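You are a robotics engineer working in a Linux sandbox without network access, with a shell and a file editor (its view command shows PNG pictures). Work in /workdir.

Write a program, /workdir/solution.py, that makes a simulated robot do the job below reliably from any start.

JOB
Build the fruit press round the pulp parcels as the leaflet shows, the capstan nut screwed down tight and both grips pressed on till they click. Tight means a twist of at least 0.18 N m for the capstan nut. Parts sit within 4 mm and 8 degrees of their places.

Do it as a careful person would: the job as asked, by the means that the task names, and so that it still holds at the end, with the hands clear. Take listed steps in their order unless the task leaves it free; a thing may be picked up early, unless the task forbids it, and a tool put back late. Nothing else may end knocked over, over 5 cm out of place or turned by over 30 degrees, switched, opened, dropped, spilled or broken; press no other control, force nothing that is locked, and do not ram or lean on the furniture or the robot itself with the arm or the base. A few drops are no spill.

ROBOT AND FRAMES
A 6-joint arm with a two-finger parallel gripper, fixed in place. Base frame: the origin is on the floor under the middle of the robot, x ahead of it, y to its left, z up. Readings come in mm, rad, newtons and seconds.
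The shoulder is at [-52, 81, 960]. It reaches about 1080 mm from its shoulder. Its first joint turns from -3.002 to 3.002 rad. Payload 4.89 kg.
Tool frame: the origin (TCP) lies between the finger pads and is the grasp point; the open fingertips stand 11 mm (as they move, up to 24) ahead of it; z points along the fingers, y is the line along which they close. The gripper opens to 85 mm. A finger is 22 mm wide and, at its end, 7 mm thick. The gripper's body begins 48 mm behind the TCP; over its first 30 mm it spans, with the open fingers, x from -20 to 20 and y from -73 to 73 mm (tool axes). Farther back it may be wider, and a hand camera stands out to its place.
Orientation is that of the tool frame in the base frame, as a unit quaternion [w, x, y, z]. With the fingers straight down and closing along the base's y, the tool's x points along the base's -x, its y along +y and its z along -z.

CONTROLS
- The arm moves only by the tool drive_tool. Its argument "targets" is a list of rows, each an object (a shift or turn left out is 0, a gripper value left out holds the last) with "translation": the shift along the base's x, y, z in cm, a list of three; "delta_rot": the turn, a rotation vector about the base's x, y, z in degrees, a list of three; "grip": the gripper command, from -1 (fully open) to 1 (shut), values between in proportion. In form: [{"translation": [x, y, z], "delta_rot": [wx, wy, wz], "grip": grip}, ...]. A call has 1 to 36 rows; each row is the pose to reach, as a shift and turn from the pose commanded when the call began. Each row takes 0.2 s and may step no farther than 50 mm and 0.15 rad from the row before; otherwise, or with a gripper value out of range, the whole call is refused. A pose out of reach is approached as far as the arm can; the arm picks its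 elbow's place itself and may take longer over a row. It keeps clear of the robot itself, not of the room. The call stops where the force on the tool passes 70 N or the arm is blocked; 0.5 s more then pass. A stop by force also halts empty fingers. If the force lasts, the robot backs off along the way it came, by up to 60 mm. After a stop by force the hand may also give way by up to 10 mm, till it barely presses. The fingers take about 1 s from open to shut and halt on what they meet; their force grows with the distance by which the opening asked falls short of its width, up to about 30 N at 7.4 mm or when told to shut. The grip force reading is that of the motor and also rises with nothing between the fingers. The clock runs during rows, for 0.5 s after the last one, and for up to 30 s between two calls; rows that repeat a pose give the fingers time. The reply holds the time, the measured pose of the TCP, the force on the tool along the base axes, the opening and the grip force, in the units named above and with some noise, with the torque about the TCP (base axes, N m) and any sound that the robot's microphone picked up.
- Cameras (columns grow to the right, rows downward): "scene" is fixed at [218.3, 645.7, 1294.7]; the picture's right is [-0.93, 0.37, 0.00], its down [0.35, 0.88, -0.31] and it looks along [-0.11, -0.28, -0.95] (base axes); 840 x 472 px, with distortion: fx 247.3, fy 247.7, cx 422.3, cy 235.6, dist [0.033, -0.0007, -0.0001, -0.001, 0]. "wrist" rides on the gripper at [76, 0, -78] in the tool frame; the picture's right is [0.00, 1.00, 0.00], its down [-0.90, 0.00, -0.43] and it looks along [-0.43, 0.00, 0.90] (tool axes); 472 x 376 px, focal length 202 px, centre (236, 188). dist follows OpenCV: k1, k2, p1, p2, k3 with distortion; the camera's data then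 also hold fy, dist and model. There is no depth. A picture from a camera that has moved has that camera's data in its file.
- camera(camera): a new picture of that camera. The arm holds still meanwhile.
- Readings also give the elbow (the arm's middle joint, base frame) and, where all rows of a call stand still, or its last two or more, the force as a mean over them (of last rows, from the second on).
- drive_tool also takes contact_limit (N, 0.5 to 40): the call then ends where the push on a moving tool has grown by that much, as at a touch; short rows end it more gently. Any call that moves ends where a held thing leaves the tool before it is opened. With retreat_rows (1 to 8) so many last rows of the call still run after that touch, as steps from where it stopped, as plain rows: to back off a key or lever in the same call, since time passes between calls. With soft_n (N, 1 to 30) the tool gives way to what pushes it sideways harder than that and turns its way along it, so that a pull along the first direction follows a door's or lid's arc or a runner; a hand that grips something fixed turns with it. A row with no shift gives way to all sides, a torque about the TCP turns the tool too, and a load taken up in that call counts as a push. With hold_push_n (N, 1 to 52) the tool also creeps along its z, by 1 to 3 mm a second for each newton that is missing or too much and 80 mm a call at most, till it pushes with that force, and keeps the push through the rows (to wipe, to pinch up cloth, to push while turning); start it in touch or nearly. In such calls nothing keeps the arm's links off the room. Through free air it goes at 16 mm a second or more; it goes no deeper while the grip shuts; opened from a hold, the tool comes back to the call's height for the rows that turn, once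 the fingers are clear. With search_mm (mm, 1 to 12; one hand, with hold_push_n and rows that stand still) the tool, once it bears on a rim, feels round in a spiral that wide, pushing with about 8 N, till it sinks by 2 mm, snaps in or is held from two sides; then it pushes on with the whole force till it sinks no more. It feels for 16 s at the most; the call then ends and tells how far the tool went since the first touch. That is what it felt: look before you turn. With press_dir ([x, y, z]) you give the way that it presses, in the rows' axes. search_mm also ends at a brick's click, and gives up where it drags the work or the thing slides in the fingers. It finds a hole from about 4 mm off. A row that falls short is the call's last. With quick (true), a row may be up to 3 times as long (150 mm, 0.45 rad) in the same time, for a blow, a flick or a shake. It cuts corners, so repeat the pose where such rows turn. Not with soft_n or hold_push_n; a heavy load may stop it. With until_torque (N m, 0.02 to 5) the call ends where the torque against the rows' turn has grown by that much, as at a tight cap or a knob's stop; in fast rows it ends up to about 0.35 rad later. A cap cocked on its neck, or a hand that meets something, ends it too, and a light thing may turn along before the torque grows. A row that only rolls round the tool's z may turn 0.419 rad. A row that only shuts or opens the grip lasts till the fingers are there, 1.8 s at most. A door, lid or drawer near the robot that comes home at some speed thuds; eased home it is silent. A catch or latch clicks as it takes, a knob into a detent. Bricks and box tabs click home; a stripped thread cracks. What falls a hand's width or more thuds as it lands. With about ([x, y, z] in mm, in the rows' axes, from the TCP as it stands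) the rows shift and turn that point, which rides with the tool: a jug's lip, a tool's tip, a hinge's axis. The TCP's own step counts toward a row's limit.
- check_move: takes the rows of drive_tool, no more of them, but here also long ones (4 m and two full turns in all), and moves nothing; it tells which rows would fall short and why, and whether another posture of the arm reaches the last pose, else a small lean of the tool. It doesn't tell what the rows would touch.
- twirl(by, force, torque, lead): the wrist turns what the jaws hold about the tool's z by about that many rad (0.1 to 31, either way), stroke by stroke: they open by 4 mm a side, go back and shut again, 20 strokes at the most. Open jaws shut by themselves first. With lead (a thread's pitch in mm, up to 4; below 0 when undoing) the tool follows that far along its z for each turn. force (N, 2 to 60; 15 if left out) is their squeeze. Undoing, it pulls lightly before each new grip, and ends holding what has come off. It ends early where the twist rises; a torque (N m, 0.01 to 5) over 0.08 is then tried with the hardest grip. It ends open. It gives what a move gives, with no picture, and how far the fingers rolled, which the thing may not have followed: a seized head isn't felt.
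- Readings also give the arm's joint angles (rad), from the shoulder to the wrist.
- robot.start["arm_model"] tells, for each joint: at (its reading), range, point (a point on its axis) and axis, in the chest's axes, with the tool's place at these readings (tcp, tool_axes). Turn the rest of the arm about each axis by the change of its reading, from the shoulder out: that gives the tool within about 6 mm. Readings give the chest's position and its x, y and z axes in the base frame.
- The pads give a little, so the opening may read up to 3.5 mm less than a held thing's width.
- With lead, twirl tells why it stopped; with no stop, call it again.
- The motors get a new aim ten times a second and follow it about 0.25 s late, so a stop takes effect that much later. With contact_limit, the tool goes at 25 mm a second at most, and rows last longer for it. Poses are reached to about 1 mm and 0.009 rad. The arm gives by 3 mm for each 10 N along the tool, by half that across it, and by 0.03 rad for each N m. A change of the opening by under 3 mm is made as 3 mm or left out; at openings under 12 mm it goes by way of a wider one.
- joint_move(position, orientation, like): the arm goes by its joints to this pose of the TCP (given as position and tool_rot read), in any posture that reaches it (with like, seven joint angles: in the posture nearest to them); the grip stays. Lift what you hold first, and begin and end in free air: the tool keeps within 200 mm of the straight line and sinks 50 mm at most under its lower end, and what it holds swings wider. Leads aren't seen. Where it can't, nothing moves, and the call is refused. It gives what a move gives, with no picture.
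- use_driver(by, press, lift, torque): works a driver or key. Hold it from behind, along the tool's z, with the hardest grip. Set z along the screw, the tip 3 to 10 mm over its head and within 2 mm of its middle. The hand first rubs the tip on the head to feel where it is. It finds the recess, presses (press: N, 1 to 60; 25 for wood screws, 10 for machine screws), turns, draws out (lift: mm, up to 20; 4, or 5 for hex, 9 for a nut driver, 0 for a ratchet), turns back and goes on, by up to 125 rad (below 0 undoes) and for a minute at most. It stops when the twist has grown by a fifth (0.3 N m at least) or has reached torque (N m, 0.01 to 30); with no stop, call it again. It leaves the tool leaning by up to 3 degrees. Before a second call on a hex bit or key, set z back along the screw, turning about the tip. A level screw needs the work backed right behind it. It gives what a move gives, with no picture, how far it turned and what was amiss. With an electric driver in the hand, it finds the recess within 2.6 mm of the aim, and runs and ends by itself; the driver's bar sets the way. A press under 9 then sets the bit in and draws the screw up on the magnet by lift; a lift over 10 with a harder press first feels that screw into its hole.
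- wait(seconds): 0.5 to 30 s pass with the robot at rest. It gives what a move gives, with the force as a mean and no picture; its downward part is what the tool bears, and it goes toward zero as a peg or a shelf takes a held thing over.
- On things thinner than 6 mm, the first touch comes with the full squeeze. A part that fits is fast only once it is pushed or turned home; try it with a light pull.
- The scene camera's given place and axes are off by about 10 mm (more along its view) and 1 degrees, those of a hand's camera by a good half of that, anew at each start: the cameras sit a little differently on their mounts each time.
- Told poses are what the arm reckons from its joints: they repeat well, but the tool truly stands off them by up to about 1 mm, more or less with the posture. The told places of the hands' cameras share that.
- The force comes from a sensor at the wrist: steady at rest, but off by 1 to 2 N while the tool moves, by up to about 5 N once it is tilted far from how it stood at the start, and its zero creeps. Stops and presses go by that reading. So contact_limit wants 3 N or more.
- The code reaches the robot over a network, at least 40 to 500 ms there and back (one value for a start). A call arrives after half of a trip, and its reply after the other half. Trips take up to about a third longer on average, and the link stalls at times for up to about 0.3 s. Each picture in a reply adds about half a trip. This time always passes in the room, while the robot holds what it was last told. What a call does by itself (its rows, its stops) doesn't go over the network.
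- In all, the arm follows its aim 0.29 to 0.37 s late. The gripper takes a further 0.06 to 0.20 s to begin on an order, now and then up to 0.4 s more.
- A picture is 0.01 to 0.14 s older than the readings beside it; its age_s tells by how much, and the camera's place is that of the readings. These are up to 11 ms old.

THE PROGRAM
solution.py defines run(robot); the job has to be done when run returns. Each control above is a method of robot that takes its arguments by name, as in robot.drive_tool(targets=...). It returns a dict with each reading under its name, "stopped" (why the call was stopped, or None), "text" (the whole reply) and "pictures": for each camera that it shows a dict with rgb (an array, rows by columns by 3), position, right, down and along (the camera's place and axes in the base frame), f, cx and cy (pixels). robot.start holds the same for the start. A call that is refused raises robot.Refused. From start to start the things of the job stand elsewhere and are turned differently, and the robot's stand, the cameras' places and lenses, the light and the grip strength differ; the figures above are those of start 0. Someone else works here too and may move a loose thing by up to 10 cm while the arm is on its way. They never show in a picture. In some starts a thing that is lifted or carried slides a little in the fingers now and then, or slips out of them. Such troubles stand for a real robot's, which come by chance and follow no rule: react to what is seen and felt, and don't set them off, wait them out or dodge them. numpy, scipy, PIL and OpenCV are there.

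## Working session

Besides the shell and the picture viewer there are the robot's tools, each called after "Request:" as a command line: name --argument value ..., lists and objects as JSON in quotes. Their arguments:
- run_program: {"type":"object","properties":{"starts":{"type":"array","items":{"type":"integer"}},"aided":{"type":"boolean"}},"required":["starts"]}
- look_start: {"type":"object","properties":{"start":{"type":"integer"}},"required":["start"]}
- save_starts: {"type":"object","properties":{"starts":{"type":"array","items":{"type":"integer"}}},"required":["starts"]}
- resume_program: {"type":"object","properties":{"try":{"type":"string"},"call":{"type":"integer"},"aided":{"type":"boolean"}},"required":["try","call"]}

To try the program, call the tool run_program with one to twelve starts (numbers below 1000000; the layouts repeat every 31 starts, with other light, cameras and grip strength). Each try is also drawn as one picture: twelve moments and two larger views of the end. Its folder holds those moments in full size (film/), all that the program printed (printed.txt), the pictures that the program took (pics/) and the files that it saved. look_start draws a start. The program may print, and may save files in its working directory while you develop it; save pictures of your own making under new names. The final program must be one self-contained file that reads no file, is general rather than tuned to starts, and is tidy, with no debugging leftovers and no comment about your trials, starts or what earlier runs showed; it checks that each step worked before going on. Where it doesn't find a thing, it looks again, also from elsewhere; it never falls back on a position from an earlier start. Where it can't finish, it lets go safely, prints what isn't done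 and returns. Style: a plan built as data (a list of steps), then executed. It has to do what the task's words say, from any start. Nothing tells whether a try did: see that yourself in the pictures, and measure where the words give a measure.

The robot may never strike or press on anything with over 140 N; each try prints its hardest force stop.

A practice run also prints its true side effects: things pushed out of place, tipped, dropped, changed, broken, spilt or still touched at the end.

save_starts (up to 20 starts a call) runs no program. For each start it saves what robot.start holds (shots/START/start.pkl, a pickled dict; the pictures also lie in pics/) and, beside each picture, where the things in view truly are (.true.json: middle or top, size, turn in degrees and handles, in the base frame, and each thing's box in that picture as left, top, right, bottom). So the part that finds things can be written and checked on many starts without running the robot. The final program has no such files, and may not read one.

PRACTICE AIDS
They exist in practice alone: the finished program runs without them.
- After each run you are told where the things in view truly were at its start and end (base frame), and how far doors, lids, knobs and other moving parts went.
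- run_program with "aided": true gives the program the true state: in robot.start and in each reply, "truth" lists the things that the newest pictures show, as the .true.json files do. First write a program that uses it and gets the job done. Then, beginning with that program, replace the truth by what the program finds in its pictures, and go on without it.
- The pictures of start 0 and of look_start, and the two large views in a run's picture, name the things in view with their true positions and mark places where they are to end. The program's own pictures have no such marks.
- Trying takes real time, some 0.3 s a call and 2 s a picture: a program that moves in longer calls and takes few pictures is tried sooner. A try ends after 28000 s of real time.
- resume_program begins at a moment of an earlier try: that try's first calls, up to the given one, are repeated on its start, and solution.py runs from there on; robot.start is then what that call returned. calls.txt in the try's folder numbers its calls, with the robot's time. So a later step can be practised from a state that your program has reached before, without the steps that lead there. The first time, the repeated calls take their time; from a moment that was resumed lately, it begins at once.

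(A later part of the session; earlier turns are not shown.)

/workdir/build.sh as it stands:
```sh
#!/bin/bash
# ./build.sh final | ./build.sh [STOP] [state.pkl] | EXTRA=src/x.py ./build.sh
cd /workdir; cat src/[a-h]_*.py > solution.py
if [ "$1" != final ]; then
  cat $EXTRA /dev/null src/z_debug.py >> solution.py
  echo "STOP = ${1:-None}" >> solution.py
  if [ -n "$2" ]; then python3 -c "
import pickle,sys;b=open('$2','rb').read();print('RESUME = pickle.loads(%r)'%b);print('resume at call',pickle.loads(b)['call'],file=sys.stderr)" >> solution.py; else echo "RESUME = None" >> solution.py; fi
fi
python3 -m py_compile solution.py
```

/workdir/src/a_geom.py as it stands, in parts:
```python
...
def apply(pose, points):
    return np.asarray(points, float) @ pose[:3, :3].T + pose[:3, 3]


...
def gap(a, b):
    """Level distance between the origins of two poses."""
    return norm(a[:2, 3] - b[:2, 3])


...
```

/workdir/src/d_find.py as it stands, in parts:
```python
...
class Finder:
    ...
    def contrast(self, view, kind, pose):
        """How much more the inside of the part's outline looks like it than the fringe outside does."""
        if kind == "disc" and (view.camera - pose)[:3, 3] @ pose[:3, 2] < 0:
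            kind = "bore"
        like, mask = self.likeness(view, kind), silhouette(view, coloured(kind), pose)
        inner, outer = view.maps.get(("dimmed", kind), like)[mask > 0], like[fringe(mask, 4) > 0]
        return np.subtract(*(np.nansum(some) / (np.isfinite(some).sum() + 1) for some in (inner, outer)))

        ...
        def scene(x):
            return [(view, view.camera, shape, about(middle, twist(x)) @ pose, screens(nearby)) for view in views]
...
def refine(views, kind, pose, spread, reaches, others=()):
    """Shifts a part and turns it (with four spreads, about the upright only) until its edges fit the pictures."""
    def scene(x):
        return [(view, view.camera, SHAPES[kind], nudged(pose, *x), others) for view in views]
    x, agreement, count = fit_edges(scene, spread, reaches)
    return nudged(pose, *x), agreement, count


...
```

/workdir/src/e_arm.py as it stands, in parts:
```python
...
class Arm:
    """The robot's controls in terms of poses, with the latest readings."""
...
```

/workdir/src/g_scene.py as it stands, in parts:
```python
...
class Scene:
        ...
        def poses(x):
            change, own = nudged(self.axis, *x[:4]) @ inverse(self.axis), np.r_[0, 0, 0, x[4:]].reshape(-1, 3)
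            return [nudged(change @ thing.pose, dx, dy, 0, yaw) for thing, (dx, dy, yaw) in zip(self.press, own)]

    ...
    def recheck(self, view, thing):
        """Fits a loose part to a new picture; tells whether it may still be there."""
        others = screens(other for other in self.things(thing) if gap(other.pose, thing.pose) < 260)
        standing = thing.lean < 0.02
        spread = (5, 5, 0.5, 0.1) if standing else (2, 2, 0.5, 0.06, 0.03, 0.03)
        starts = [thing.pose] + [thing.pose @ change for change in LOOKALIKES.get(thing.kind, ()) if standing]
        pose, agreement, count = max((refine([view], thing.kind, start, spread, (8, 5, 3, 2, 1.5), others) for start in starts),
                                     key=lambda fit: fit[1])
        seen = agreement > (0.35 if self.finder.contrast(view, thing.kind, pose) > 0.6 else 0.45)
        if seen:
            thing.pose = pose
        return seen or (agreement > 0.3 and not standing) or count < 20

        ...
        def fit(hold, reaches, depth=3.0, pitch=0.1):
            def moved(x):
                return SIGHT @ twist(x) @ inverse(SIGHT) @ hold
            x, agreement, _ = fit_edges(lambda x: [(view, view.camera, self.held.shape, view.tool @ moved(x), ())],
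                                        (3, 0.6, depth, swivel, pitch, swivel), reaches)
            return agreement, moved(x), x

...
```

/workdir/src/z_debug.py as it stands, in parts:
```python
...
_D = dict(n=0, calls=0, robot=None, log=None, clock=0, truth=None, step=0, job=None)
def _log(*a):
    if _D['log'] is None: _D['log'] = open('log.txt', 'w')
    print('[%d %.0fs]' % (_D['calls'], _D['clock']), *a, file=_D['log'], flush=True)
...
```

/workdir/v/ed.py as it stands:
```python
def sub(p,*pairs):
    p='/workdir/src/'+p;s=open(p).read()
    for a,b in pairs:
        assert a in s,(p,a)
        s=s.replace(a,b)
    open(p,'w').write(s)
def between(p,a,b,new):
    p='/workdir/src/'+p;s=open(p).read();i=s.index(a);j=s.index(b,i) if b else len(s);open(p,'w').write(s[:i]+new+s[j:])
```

```bash
cd /workdir/v; python3 - <<'E'
from ed import *
sub('g_scene.py',
('''        pose, agreement, count = max((refine([view], thing.kind, start, spread, (8, 5, 3, 2, 1.5), others) for start in starts),
                                     key=lambda fit: fit[1])
        seen = agreement > (0.35 if self.finder.contrast(view, thing.kind, pose) > 0.6 else 0.45)
''','''        fits = [refine([view], thing.kind, start, spread, (8, 5, 3, 2, 1.5), others) for start in starts]
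        pose, agreement, count = max(fits, key=lambda fit: fit[1] + 0.02 * (fit is fits[0]))
        seen = agreement > (0.35 if self.finder.contrast(view, thing.kind, pose) > 0.5 else 0.45)
'''))
E
cd ..; cat src/x6.py src/x10.py; cat src/f_plan.py; grep -h "left the tool" runs/0{24,27,28,29,30,37,38}_*/log.txt | grep -v '!!!!!' | sed 's/.*drive_tool//' | cut -c1-60 | wc -l
```

```text
# practice only: lets the held part go at a random moment of a carry
_follow = Arm.follow
_DROP = dict(rng=None, count={}, plan=None, held=None)
def _dropping(arm, poses, opening=None, **options):
    job = _D['job']; held = job.scene.held if job else None
    if _DROP['rng'] is None and job and job.scene.press: _DROP['rng'] = np.random.default_rng(int(abs(job.arm.mount_error[0, 3]) * 1e4))
    if held is not None and len(poses) > 4 and not options and opening is None and _DROP['held'] is not job.move and sys._getframe(2).f_code.co_name == 'go' and sys._getframe(3).f_code.co_name != 'put_back':
        rng, n = _DROP['rng'], _DROP['count'].get(held.kind, 0); _DROP['held'] = job.move
        if rng.random() < (.75, .45, .15, 0)[min(n, 3)]:
            _DROP['count'][held.kind] = n + 1; k = rng.integers(2, len(poses) + 1)
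            _follow(arm, poses[:k])
            if not arm.dropped:
                _log('DROP', held.kind, 'row %d/%d' % (k, len(poses)), 'bottom %.0f' % (apply(arm.tool @ job.scene.hold, held.shape.hull)[:, 2].min() - job.scene.finder.table), 'from axis %.0f' % gap(arm.tool, job.scene.axis))
                _follow(arm, [arm.aim] * 2, min(85, arm.opening + 25)); arm.dropped, arm.stopped = True, 'test drop'
            return False
    return _follow(arm, poses, opening, **options)
Arm.follow = _dropping


# practice only: lets the held part go near the press
_follow = Arm.follow
_DROP = dict(rng=None, count={}, plan=None, held=None)
def _dropping(arm, poses, opening=None, **options):
    job = _D['job']; held = job.scene.held if job else None
    if _DROP['rng'] is None and job and job.scene.press: _DROP['rng'] = np.random.default_rng(int(abs(job.arm.mount_error[0, 3]) * 1e4))
    if held is not None and len(poses) > 4 and not options and opening is None and _DROP['held'] is not job.move and sys._getframe(2).f_code.co_name == 'go' and sys._getframe(3).f_code.co_name == 'lower_into':
        rng, n = _DROP['rng'], _DROP['count'].get(_D['stepname'], 0); _DROP['held'] = job.move
        if n == 0 and rng.random() < .4:
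            _DROP['count'][_D['stepname']] = n + 1; r = rng.uniform(70, 150)
            k = min([i + 1 for i, p in enumerate(poses) if gap(p @ job.scene.hold, job.scene.axis) < r] + [len(poses)])
            _follow(arm, poses[:k])
            if not arm.dropped:
                _log('DROP', held.kind, 'row %d/%d' % (k, len(poses)), 'bottom %.0f' % (apply(arm.tool @ job.scene.hold, held.shape.hull)[:, 2].min() - job.scene.finder.table), 'from axis %.0f' % gap(arm.tool @ job.scene.hold, job.scene.axis))
                _follow(arm, [arm.aim] * 2, min(85, arm.opening + 25)); arm.dropped, arm.stopped = True, 'test drop'
            return False
    return _follow(arm, poses, opening, **options)
Arm.follow = _dropping


# ---------------------------------------------------------------- grasps and free room

def along(*offsets):
    return [(shift(x=x), 0.04 * abs(x)) for x in offsets]


STAVES = {k: shift(y=-40) @ turn(z=STAVE * k * DEG) @ shift(y=64.3) for k in range(-3, 4)}
# Where a part is held: its width there, the lowest and highest level for the pads, and the places with their costs.
HOLDS = {
    "disc": (24.8, 9.0, 36.0, along(0)),
    "parcel": (41.0, 30.0, 58.0, along(0, 12, -12, 24, -24, 27, -27)),
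    "half": (10.0, 66.0, 85.0, [(STAVES[k], 1.5 * k * k) for k in range(-2, 3)]),
    "staple": (34.6, 35.5, 50.0, [(turn(z=np.pi / 2), 0.0)]),
    "board": (16.2, 14.0, 30.0, along(0, 12, -12, 17, -17, 24, -24)),
    "block": (24.0, 9.0, 24.0, along(0, 12, -12, 25, -25, 30, -30)),
    "plate": (31.8, 7.7, 18.0, along(0)),
    "nut": (29.4, 12.7, 28.0, along(0)),
    "grip": (23.4, 3.0, 18.0, [(inverse(LYING["grip"]) @ shift(y=-8) @ turn(z=np.pi / 2), 0.0)]),
}
# Where a part that has fallen can be pinched: a point between the pads, the closing direction and the width.
PINCHES = {
    "disc": [((0, 0, 22), LEFT, 24.8), ((48, 0, 1.75), UP, 3.5)],
    "parcel": [((x, -1, z), LEFT, 41.0) for x in (0, 22, -22) for z in (16, 42)]
    + [((0, y, 29), UP, 58.0) for y in (13, 0, -14)],
    "half": [(stave[:3, 3] + z * UP, stave[:3, 1], 10.0) for stave in STAVES.values() for z in (10, 42, 75)],
    "staple": [((0, 0, 42), AHEAD, 34.6), ((0, 0, 42), LEFT, 7.2)],
    "board": [((x, 0, 22), LEFT, 16.2) for x in (0, 32, -32)] + [((x, 0, 5.7), LEFT, 56.0) for x in (10, -10)]
    + [((x, y, 5.7), UP, 11.5) for x, y in ((0, 21), (25, -20), (-25, -20), (46, -20), (-46, -20))] + [((0, 0, 17.5), UP, 35.0)],
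    "block": [((x, 0, 12), closing, 23.7) for x in (0, 20, -20, 35, -35) for closing in (LEFT, UP)],
    "plate": [((0, 0, 12.5), LEFT, 31.8), ((33, 0, 3), UP, 5.9), ((0, 0, 3), LEFT, 84.0)],
    "nut": [((0, 0, 18), LEFT, 29.4), ((0, 0, 14), UP, 28.0)] + [((x, 0, 5), LEFT, 21.6) for x in (PIN_X, -PIN_X)]
    + [((x, 0, 5), closing, width) for x in (31, -31) for closing, width in ((LEFT, 13.8), (UP, ARM_TOP))],
    "grip": [((0, 0, 29), LEFT, 23.4), ((0, 0, 20.6), UP, 41.3)],
}
TILTS = (0, 14, -14, 28, -28, 38, -38, 46, -46, 55, -55)
PICK_PLAY, RELEASE_PLAY = 15.0, 8.0
# The room that each solid of the hand would like to have, and the least that the pads get on the table and on the press.
ELBOW_ROOM, AMPLE, SNUG = np.array(10 * [12.0] + 5 * [15.0]), 2.0, 0.5
LIFTS = (0, 12, 28, 50, 80, 120)
LEVELS = (22, 45, 75, 105, 145, 185, 230, 290)
STRAIGHT_UP = np.zeros(3)
SLIGHT_LEAN, SLANTS, SWIVELS = 20 * DEG, (10, -10, 20, -20, 30, -30), (15, -15, 30, -30, 45, -45)
SKEWS = [(slant, 0) for slant in SLANTS] + [(0, swivel) for swivel in SWIVELS]

# A way to handle a part: the hand comes from the offset back, takes it at source @ grasp, draws it free by the offset
# out and brings it to the target.
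Move = namedtuple("Move", "cost thing grasp width source target back out",
                  defaults=(np.inf, *5 * [None], STRAIGHT_UP, STRAIGHT_UP))


def cheapest(moves):
    return min(moves, key=lambda move: move.cost, default=Move())


def opened(width, play=PICK_PLAY):
    return min(85.0, width + play)


@lru_cache(maxsize=None)
def pad_corners(opening):
    return np.vstack(hand_solids(opening)[:2])


def tip_at(opening):
    return pad_corners(opening)[:, 2].max()


def lowest(tool, opening):
    """The height of the fingertips."""
    return apply(tool, pad_corners(opening))[:, 2].min()


def between_pads(points, opening, margin):
    """The y of those points in the tool frame that lie between the pads, or within the margin behind their faces."""
    (x, y, z), tip = points.T, tip_at(round(opening, 1))
    return y[(np.abs(x) < 11) & (z < tip) & (z > tip - 38) & (np.abs(y) < opening / 2 + margin)]


@lru_cache(maxsize=None)
def grasps_of(kind):
    """The usual ways to hold a part, each as a cost, a tool pose in the part's frame and a width."""
    width, low, top, places = HOLDS[kind]
    tip, grasps = tip_at(width), []
    for tilt in TILTS:
        pose = hand_pose((0, 0, 0), 0.0, tilt * DEG)
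        pad = apply(pose, [(x, 0, tip - z) for x in range(-11, 12, 2) for z in range(0, 39, 2)])
        lift = (low + 5 if kind == "half" and abs(tilt) > 30 else low) - pad[:, 2].min()
        touching = pad[pad[:, 2] + lift <= top, 0]
        pose = shift(-(touching.min() + touching.max()) / 2, 0, lift) @ pose
        sides = (0,) if kind in SYMMETRY and kind not in LYING else (0, np.pi)
        grasps += [(cost + abs(tilt) / 25 + 0.3 * (tilt < 0), place @ turn(z=side) @ pose, width)
                   for place, cost in places for side in sides]
    return grasps


def pinches_of(thing, table, skews=((0, 0),)):
    """The ways to pinch a part just as it lies, in the same form; skews slant and swivel the closing direction."""
    grasps, skin = [], apply(thing.pose, thing.shape.skin)
    for pose, pinch, (slant, swivel) in itertools.product(alike(thing.kind, thing.pose)[::2], PINCHES[thing.kind], skews):
        point, closing, width = pinch
        cost = 0.03 * norm(point - thing.shape.centre_of_mass) + 3 * (width < 8) + abs(slant + swivel) / 6
        point, closing, tip = apply(pose, point), pose[:3, :3] @ closing, tip_at(width)
        if abs(closing[2]) > 0.7 and (swivel or (slant and width > 6)):
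            continue
        closing = apply(turn(z=swivel * DEG) @ turn(*slant * DEG * unit(np.cross(closing, UP) + (1e-6, 0, 0))), closing)
        corners = np.vstack([hand_bulk(round(opening)).corners for opening in (width, opened(width))])
        upward = (UP - closing * closing[2]) / max(0.05, 1 - closing[2] ** 2)
        for side, angle, deep in itertools.product((1, -1), np.arange(0, 360, 15) * DEG, (9, 16)):
            tool = shift(*point) @ inverse(levelling(side * closing)) @ turn(x=np.pi / 2) @ turn(y=angle) @ shift(z=deep - tip)
            tool = shift(*upward * max(0, table + 2.3 - apply(tool, corners)[:, 2].min())) @ tool
            x, _, z = apply(inverse(tool), point)
            inset = min(11 - abs(x), tip - z)
            if tool[2, 2] < -0.25 and inset > -1 and awkwardness(tool) < np.inf:
                between = between_pads(apply(inverse(tool), skin), width, 15)
                low, high = (between.min(), between.max()) if (slant or swivel) and len(between) else (-width / 2, width / 2)
                grasps.append((cost + max(0, 10 - inset) / 4, inverse(thing.pose) @ tool @ shift(y=(low + high) / 2), high - low))
    return [entry for entry in grasps if entry[2] <= 84]


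class Bulk:
    """Convex solids in one frame, packed for quick distance checks."""

    def __init__(self, solids):
        faces = [faces_of(solid) for solid in solids]
        self.starts = np.cumsum([0] + [len(some) for some in faces[:-1]])
        self.faces, self.corners = np.vstack(faces), np.vstack(solids)

    def distances(self, points):
        return np.maximum.reduceat(points @ self.faces[:, :3].T + self.faces[:, 3], self.starts, 1).min(0)


@lru_cache(maxsize=None)
def hand_bulk(opening):
    return Bulk(hand_solids(opening))


@lru_cache(maxsize=None)
def part_bulk(kind):
    return Bulk(SHAPES[kind].solids)


def awkwardness(tool):
    """A cost for the arm's posture at this tool pose, infinite where it can't work there."""
    posture = Posture(tool)
    if not posture.possible or abs(posture.roll) > ROLL_LIMIT - 0.15 or tool[2, 2] > 0.01:
        return np.inf
    slack = min(posture.slack, Posture(raised(tool, 45)).slack)
    if slack < 6:
        return np.inf
    out, aside, _ = turn(z=-bearing(tool[:3, 3]))[:3, :3] @ tool[:3, 2]
    stretch = max(0, 30 - slack, 2 * (posture.slack - 545)) / 15
    return stretch + 4 * max(0, tool[2, 2] + 0.5) + 3 * max(0, -out) + abs(aside) + abs(posture.roll) / 8


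def way_out(pose, back):
    """Poses on the way back by this offset and then up."""
    sideways = [shift(*share * back) @ pose for share in (0, 0.2, 0.45, 0.7) if back.any()]
    return sideways + [raised(shift(*back) @ pose, lift) for lift in LIFTS]


def withdrawal(kind, pose, grasp, opening):
    """The offset by which the hand draws back from a part it has let go: level, where a finger lies under the part."""
    tool, skin = pose @ grasp, apply(pose, SHAPES[kind].skin[::2])
    slant, bulk = abs(tool[2, 1]), hand_bulk(round(opening))
    if slant < 0.12 and all(bulk.distances(apply(inverse(out), skin)).min() > 0 for out in way_out(tool, STRAIGHT_UP)[1:]):
        return STRAIGHT_UP
    return -45 * unit(tool[:3, 2] * (1, 1, slant < 0.6))


class Room:
    """The free room above the table, over the area that the parts are spread on."""

    def __init__(self, table, area, footprint, things):
        self.table, self.area, self.footprint, self.things = table, area, footprint, things
        self.clouds = [apply(thing.pose, thing.shape.skin) for thing in things]
        self.lows, self.highs = (np.array([pick(cloud, 0) for cloud in self.clouds]) for pick in (np.min, np.max))
        self.coarse = np.vstack([cloud[::9] for cloud in self.clouds])

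    def only(self, things):
        return Room(self.table, self.area, self.footprint, things)

    def along_with(self, thing):
        return self.only(self.things + [thing])

    def gaps(self, pose, bulk):
        """How far each of the bulk's solids stays from the things."""
        corners = apply(pose, bulk.corners)
        low, high = corners.min(0) - 16, corners.max(0) + 16
        close = [self.clouds[i] for i in np.flatnonzero(((self.highs > low) & (self.lows < high)).all(1))]
        points = np.vstack(close + [high])
        points = apply(inverse(pose), points[((points >= low) & (points <= high)).all(1)])
        within = ((points > bulk.corners.min(0) - 16) & (points < bulk.corners.max(0) + 16)).all(1)
        return bulk.distances(np.vstack([points[within], (0, 0, 1000)]))

    def arm_is_clear(self, tool, overhang=215.0):
        """Whether the arm's links miss the things and the table and stay about over the area."""
        for start, end, radius in Posture(tool).links:
            share = np.clip((self.coarse - start) @ (end - start) / ((end - start) @ (end - start)), 0, 1)
            if (min(norm(self.coarse - start - share[:, None] * (end - start)).min(),
                    start[2] - self.table - 8, end[2] - self.table - 8) < radius + 8
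                    or depth_outside([self.area], start[None, :2])[0] > overhang):
                return False
        return True

    def crowding(self, tool, opening, least=AMPLE, back=STRAIGHT_UP):
        """A cost for how near the hand comes to things at this pose and on its way out, infinite where it is too near."""
        bulk, drawn = hand_bulk(round(opening)), shift(*back) @ tool
        heights = apply(tool, bulk.corners)[:, 2] - self.table
        if (heights.min() < least or heights[bulk.corners[:, 2] < -45].min() < 8 or not self.arm_is_clear(tool)
                or (back.any() and not (Posture(drawn).possible and self.arm_is_clear(drawn)))):
            return np.inf
        gaps = np.inf
        for pose in way_out(tool, back):
            gaps = np.minimum(gaps, self.gaps(pose, bulk))
            if gaps[:2].min() < least or gaps[2:].min() < least + 2:
                return np.inf
        return (np.maximum(0, ELBOW_ROOM - gaps) ** 2).sum() / 36 + 3 * np.maximum(0, 2 - gaps).sum()

    def easiest(self, poses, grasp, opening, bound=np.inf):
        """The cost and the part's pose among these at which the grasp is the easiest, the fingers closing level."""
        ranked = [(awkwardness(pose @ grasp), pose) for pose in poses if abs((pose @ grasp)[2, 1]) < 0.12]
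        best = (bound, None)
        for cost, pose in sorted(ranked, key=lambda entry: entry[0]):
            if cost < best[0]:
                cost += self.crowding(pose @ grasp, opening, SNUG if pose[2, 3] > self.table + FLOOR - 5 else AMPLE)
                best = (cost, pose) if cost < best[0] else best
        return best if best[1] is not None else (np.inf, None)

    def route(self, start, goal, bulk, loaded):
        """Poses on a clear way from start to goal; a load stays as low as it can."""
        poses = [start] + path(start, goal, 30)
        bottoms = [apply(pose, bulk.corners)[:, 2].min() - self.table for pose in poses]
        needs = []
        for index, (pose, bottom) in enumerate(zip(poses, bottoms)):
            least = max(bottom, 105) if not loaded else 0 if 0 < index < len(poses) - 1 else bottom
            for level in np.unique(np.maximum(LEVELS, least)):
                lifted = within_reach(raised(pose, level - bottom))
                if self.gaps(lifted, bulk).min() > 14 and self.arm_is_clear(raised(lifted, -6), np.inf):
                    break
            needs.append(level)
        levels = [min(max(needs[:index + 2]), max(needs[max(0, index - 1):])) for index in range(len(poses))]
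        return [within_reach(raised(pose, level - bottom)) for pose, level, bottom in zip(poses, levels, bottoms)] + [goal]

    def open_points(self, tree):
        """Points on the table within the footprint, the roomiest and handiest first."""
        points = np.array([polar(angle, radius, 0)[:2] for radius in range(500, 860, 15)
                           for angle in np.arange(-np.pi, np.pi, 15 / radius)])
        points, taken = points[depth_outside([self.footprint], points) < 0], []
        rooms = np.minimum(tree.query(points)[0], 35 - depth_outside([self.footprint], points))
        for point in points[np.argsort(np.maximum(0, norm(points - SHOULDER[:2]) - 720) / 6 - rooms)]:
            if len(taken) < 14 and all(norm(point - other) > 40 for other in taken):
                taken.append(point)
        return taken

    @cached_property
    def clearings(self):
        """Open points, each with the room round it."""
        tree = cKDTree(self.coarse[:, :2])
        return [(point, tree.query(point)[0]) for point in self.open_points(tree)]

    def free_spots(self, kind, shunned=np.zeros((0, 2))):
        """Poses for a part on the free table top, the roomiest first."""
        tree, poses = cKDTree(np.vstack([self.coarse[:, :2], shunned])), []
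        for point, yaw in itertools.product(self.open_points(tree), np.arange(0, 360, 20) * DEG):
            pose = shift(*point, self.table) @ turn(z=yaw) @ lying(kind)
            outline = apply(pose, SHAPES[kind].points)[:, :2]
            room = tree.query(outline)[0].min()
            if room > 14 and depth_outside([self.footprint], outline).max() < 0:
                poses.append((room, pose))
        return [pose for _, pose in sorted(poses, key=lambda entry: -entry[0])]


# ---------------------------------------------------------------- ways to move a part

def best_transfer(room, thing, targets, grasps):
    """The easiest way to move a part to one of the target poses with a single grasp."""
    best = Move()
    for cost, grasp, width in sorted(grasps, key=lambda entry: entry[0]):
        taking, source = room.easiest(alike(thing.kind, thing.pose), grasp, opened(width), best.cost - cost)
        if source is not None:
            leaving, target = room.easiest(targets or [source], grasp, opened(width, RELEASE_PLAY), best.cost - cost - taking)
            if target is not None:
                best = Move(cost + taking + leaving, thing, grasp, width, source, target)
    return best


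def best_detour(room, thing, grasps, spots, targets=(), onward=()):
    """The easiest way to move a part to one of the spots, from where it can go on to one of the targets, if any."""
    grasps = [entry for entry in grasps if best_transfer(room, thing, None, [entry]).thing]
    onward = [entry for entry in onward if room.easiest(targets, entry[1], opened(entry[2], RELEASE_PLAY))[1] is not None]
    moves = []
    for spot in spots if grasps and (onward or not targets) else ():
        there = best_transfer(room, thing, alike(thing.kind, spot), grasps)
        rest = best_transfer(room, Thing(thing.kind, spot), targets, onward).cost if there.thing and targets else 0
        if there.cost + rest < np.inf:
            moves.append(there._replace(cost=there.cost + rest + gap(spot, thing.pose) / 150))
        if len(moves) == 10:
            break
    return cheapest(moves)


@lru_cache(maxsize=None)
def tipping(kind):
    """Directions in a part that may point up when it is let go, with how far it then leans at rest, and costs."""
    circle = prism(arc(1, 0, 357, 120), 0)
    ups = np.vstack([rests_of(kind), directions(1500), circle[:, [0, 2, 1]], circle[:, [2, 0, 1]]])
    rests = SHAPES[kind].settle(ups)
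    leans = np.min([np.abs(np.arccos(np.clip(rests @ flip[2, :3], -1, 1)) - np.arccos(lying(kind)[2, 2]))
                    for flip in [np.eye(4)] + FLIPS.get(kind, [])], 0)
    margins = np.arccos(np.where(leans > leans[:, None] + 0.5, ups @ ups.T, -1).max(1).clip(-1, 1))
    heights = ((SHAPES[kind].centre_of_mass - SHAPES[kind].hull) @ rests.T).max(0)
    costs = leans * (9 + 0.25 * (heights - heights.min())) + 3 * norm(ups - rests) + 12 * np.maximum(0, 0.5 - margins)
    return ups[margins > 0.14], leans[margins > 0.14], costs[margins > 0.14]


def best_attitude(kind, grasp, width):
    """How to hold a part over the table so that it drops nearest to upright: a cost, its lean at rest and its pose."""
    ups, leans, costs = tipping(kind)
    hand = hand_bulk(round(opened(width, RELEASE_PLAY))).corners
    floors = (apply(grasp, hand) @ ups.T - np.where(hand[:, 2:] < -45, 9, 3.5)).min(0)
    hull = SHAPES[kind].hull - SHAPES[kind].centre_of_mass
    heights = SHAPES[kind].hull @ ups.T
    bottoms = heights.min(0)
    drops, closing, pointing = np.maximum(0, bottoms - floors), ups @ grasp[:3, 1], ups @ grasp[:3, 2]
    costs = costs + drops * (0.2 + 0.5 * np.abs(closing)) + 2 * np.abs(closing) + 4 * np.maximum(0, pointing + 0.6)
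    # A part that rests on the lower finger rolls off it, unless its weight is in line with the finger and its foot.
    finger = apply(grasp, np.outer(np.sign(closing), (0, -width / 2, 0))) - SHAPES[kind].centre_of_mass
    feet = np.ma.array(hull @ unit(np.cross(finger, ups)).T, mask=heights > bottoms + 0.5)
    costs += 0.7 * closing ** 2 * np.clip(np.maximum(feet.min(0), -feet.max(0)).data, 0, 15)
    costs[(pointing > -0.3) | (drops > 30)] = np.inf
    best = costs.argmin()
    x, y, _ = apply(levelling(ups[best]), SHAPES[kind].middle)
    return costs[best], leans[best], shift(-x, -y, -min(bottoms[best], floors[best])) @ levelling(ups[best])


def best_release(room, thing, grasp, width):
    """A cost and the pose in which to let a part go; one that stays on its side has its top turned half to the robot."""
    cost, lean, attitude = best_attitude(thing.kind, grasp, width)
    ranked, opening = [], opened(width, RELEASE_PLAY)
    for (point, free), yaw in itertools.product(room.clearings[:10], np.arange(0, 360, 20) * DEG):
        pose = shift(*point, room.table) @ turn(z=yaw) @ attitude
        facing = abs(0.7 + pose[:2, 2] @ unit(point - SHOULDER[:2])) + 2 * near(pose, thing.pose, 150, 50 * DEG)
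        ranked.append((awkwardness(pose @ grasp) + max(0, thing.shape.radius + 30 - free) / 8 + gap(pose, thing.pose) / 250
                       + max(0, distance_out(point) - 720) / 80 + 3 * (lean > 0.5) * facing, pose))
    for effort, pose in sorted(ranked, key=lambda entry: entry[0]) if cost < np.inf else ():
        if effort < np.inf and room.gaps(pose, part_bulk(thing.kind)).min() > 8:
            effort += room.crowding(pose @ grasp, opening, back=withdrawal(thing.kind, pose, grasp, opening))
            if effort < np.inf:
                return cost + effort, pose
    return np.inf, None


def best_pinch(room, thing, pinches, targets=()):
    """The easiest way to get a fallen part to one of the targets, or else to stand it up on the table."""
    crowded, bulk, ranked, moves = room.along_with(thing), part_bulk(thing.kind), [], []
    jammed = min(-3, room.gaps(thing.pose, bulk).min() - 2)

    def comes_free(out):
        return all(room.gaps(pose, bulk).min() > jammed for pose in way_out(thing.pose, out))

    slides = [out for length in (35, 70) for out in prism(arc(length, 0, 330, 12), 4) if comes_free(out)]
    for cost, grasp, width in pinches:
        cost += awkwardness(thing.pose @ grasp)
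        leaving = min(awkwardness(pose @ grasp) for pose in targets) if targets else best_attitude(thing.kind, grasp, width)[0]
        ranked.append((cost + leaving, cost, grasp, width))
    for _, cost, grasp, width in sorted((entry for entry in ranked if entry[0] < np.inf), key=lambda entry: entry[0]):
        tool, least = thing.pose @ grasp, min(1.5, 84 - width)
        backs = (STRAIGHT_UP, -45 * tool[:3, 2], 4 * UP - 90 * unit(tool[:3, 2] * (1, 1, 0)))
        takings = ((crowded.crowding(tool, opened(width), least, back), back) for back in backs)
        taking, back = next((entry for entry in takings if entry[0] < np.inf), (np.inf, None))
        if back is None:
            continue
        outs = (out for out in slides if room.crowding(tool, width, least, out) < np.inf)
        out = back if comes_free(back) else next(outs, None)
        if out is None:
            continue
        leaving, target = (room.easiest(targets, grasp, opened(width, RELEASE_PLAY)) if targets
                           else best_release(room, thing, grasp, width))
        if target is not None:
            moves.append(Move(cost + taking + leaving, thing, grasp, width, thing.pose, target, back, out))
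        if len(moves) == 8:
            break
    return cheapest(moves)
39
```

```bash
cd /workdir; cat > src/x11.py <<'E'


# practice only: lets the held part go on the lift or early in the carry
_follow = Arm.follow
_DROP = dict(rng=None, count={}, plan=None, held=None)
def _dropping(arm, poses, opening=None, **options):
    job = _D['job']; held = job.scene.held if job else None
    if _DROP['rng'] is None and job and job.scene.press: _DROP['rng'] = np.random.default_rng(int(abs(job.arm.mount_error[0, 3]) * 1e4))
    rng, k = _DROP['rng'], 0
    if held is not None and opening is None and len(poses) > 3:
        callers = [sys._getframe(i).f_code.co_name for i in (2, 3)]; n = _DROP['count'].get(_D['stepname'], 0)
        if callers[0] == 'take':
            _DROP['plan'] = n == 0 and rng.random() < (.6 if held.kind == 'staple' else .3)
            if _DROP['plan'] and rng.random() < .35: k = rng.integers(3, len(poses) + 1)
        elif callers[0] == 'go' and callers[1] != 'put_back' and _DROP['plan']: k = 1 + int(len(poses) * .6 * rng.random())
    if k:
        _DROP['count'][_D['stepname']] = n + 1; _DROP['plan'] = False
        _follow(arm, poses[:k], **options)
        if not arm.dropped:
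            _log('DROP', held.kind, 'row %d/%d' % (k, len(poses)), 'bottom %.0f' % (apply(arm.tool @ job.scene.hold, held.shape.hull)[:, 2].min() - job.scene.finder.table), 'from axis %.0f' % gap(arm.tool @ job.scene.hold, job.scene.axis))
            _follow(arm, [arm.aim] * 2, min(85, arm.opening + 12)); arm.dropped, arm.stopped = True, 'test drop'
        return False
    return _follow(arm, poses, opening, **options)
Arm.follow = _dropping
E
EXTRA=src/x11.py ./build.sh; rm -rf src_bak7; cp -r src src_bak7
```

```text
(no output)
```

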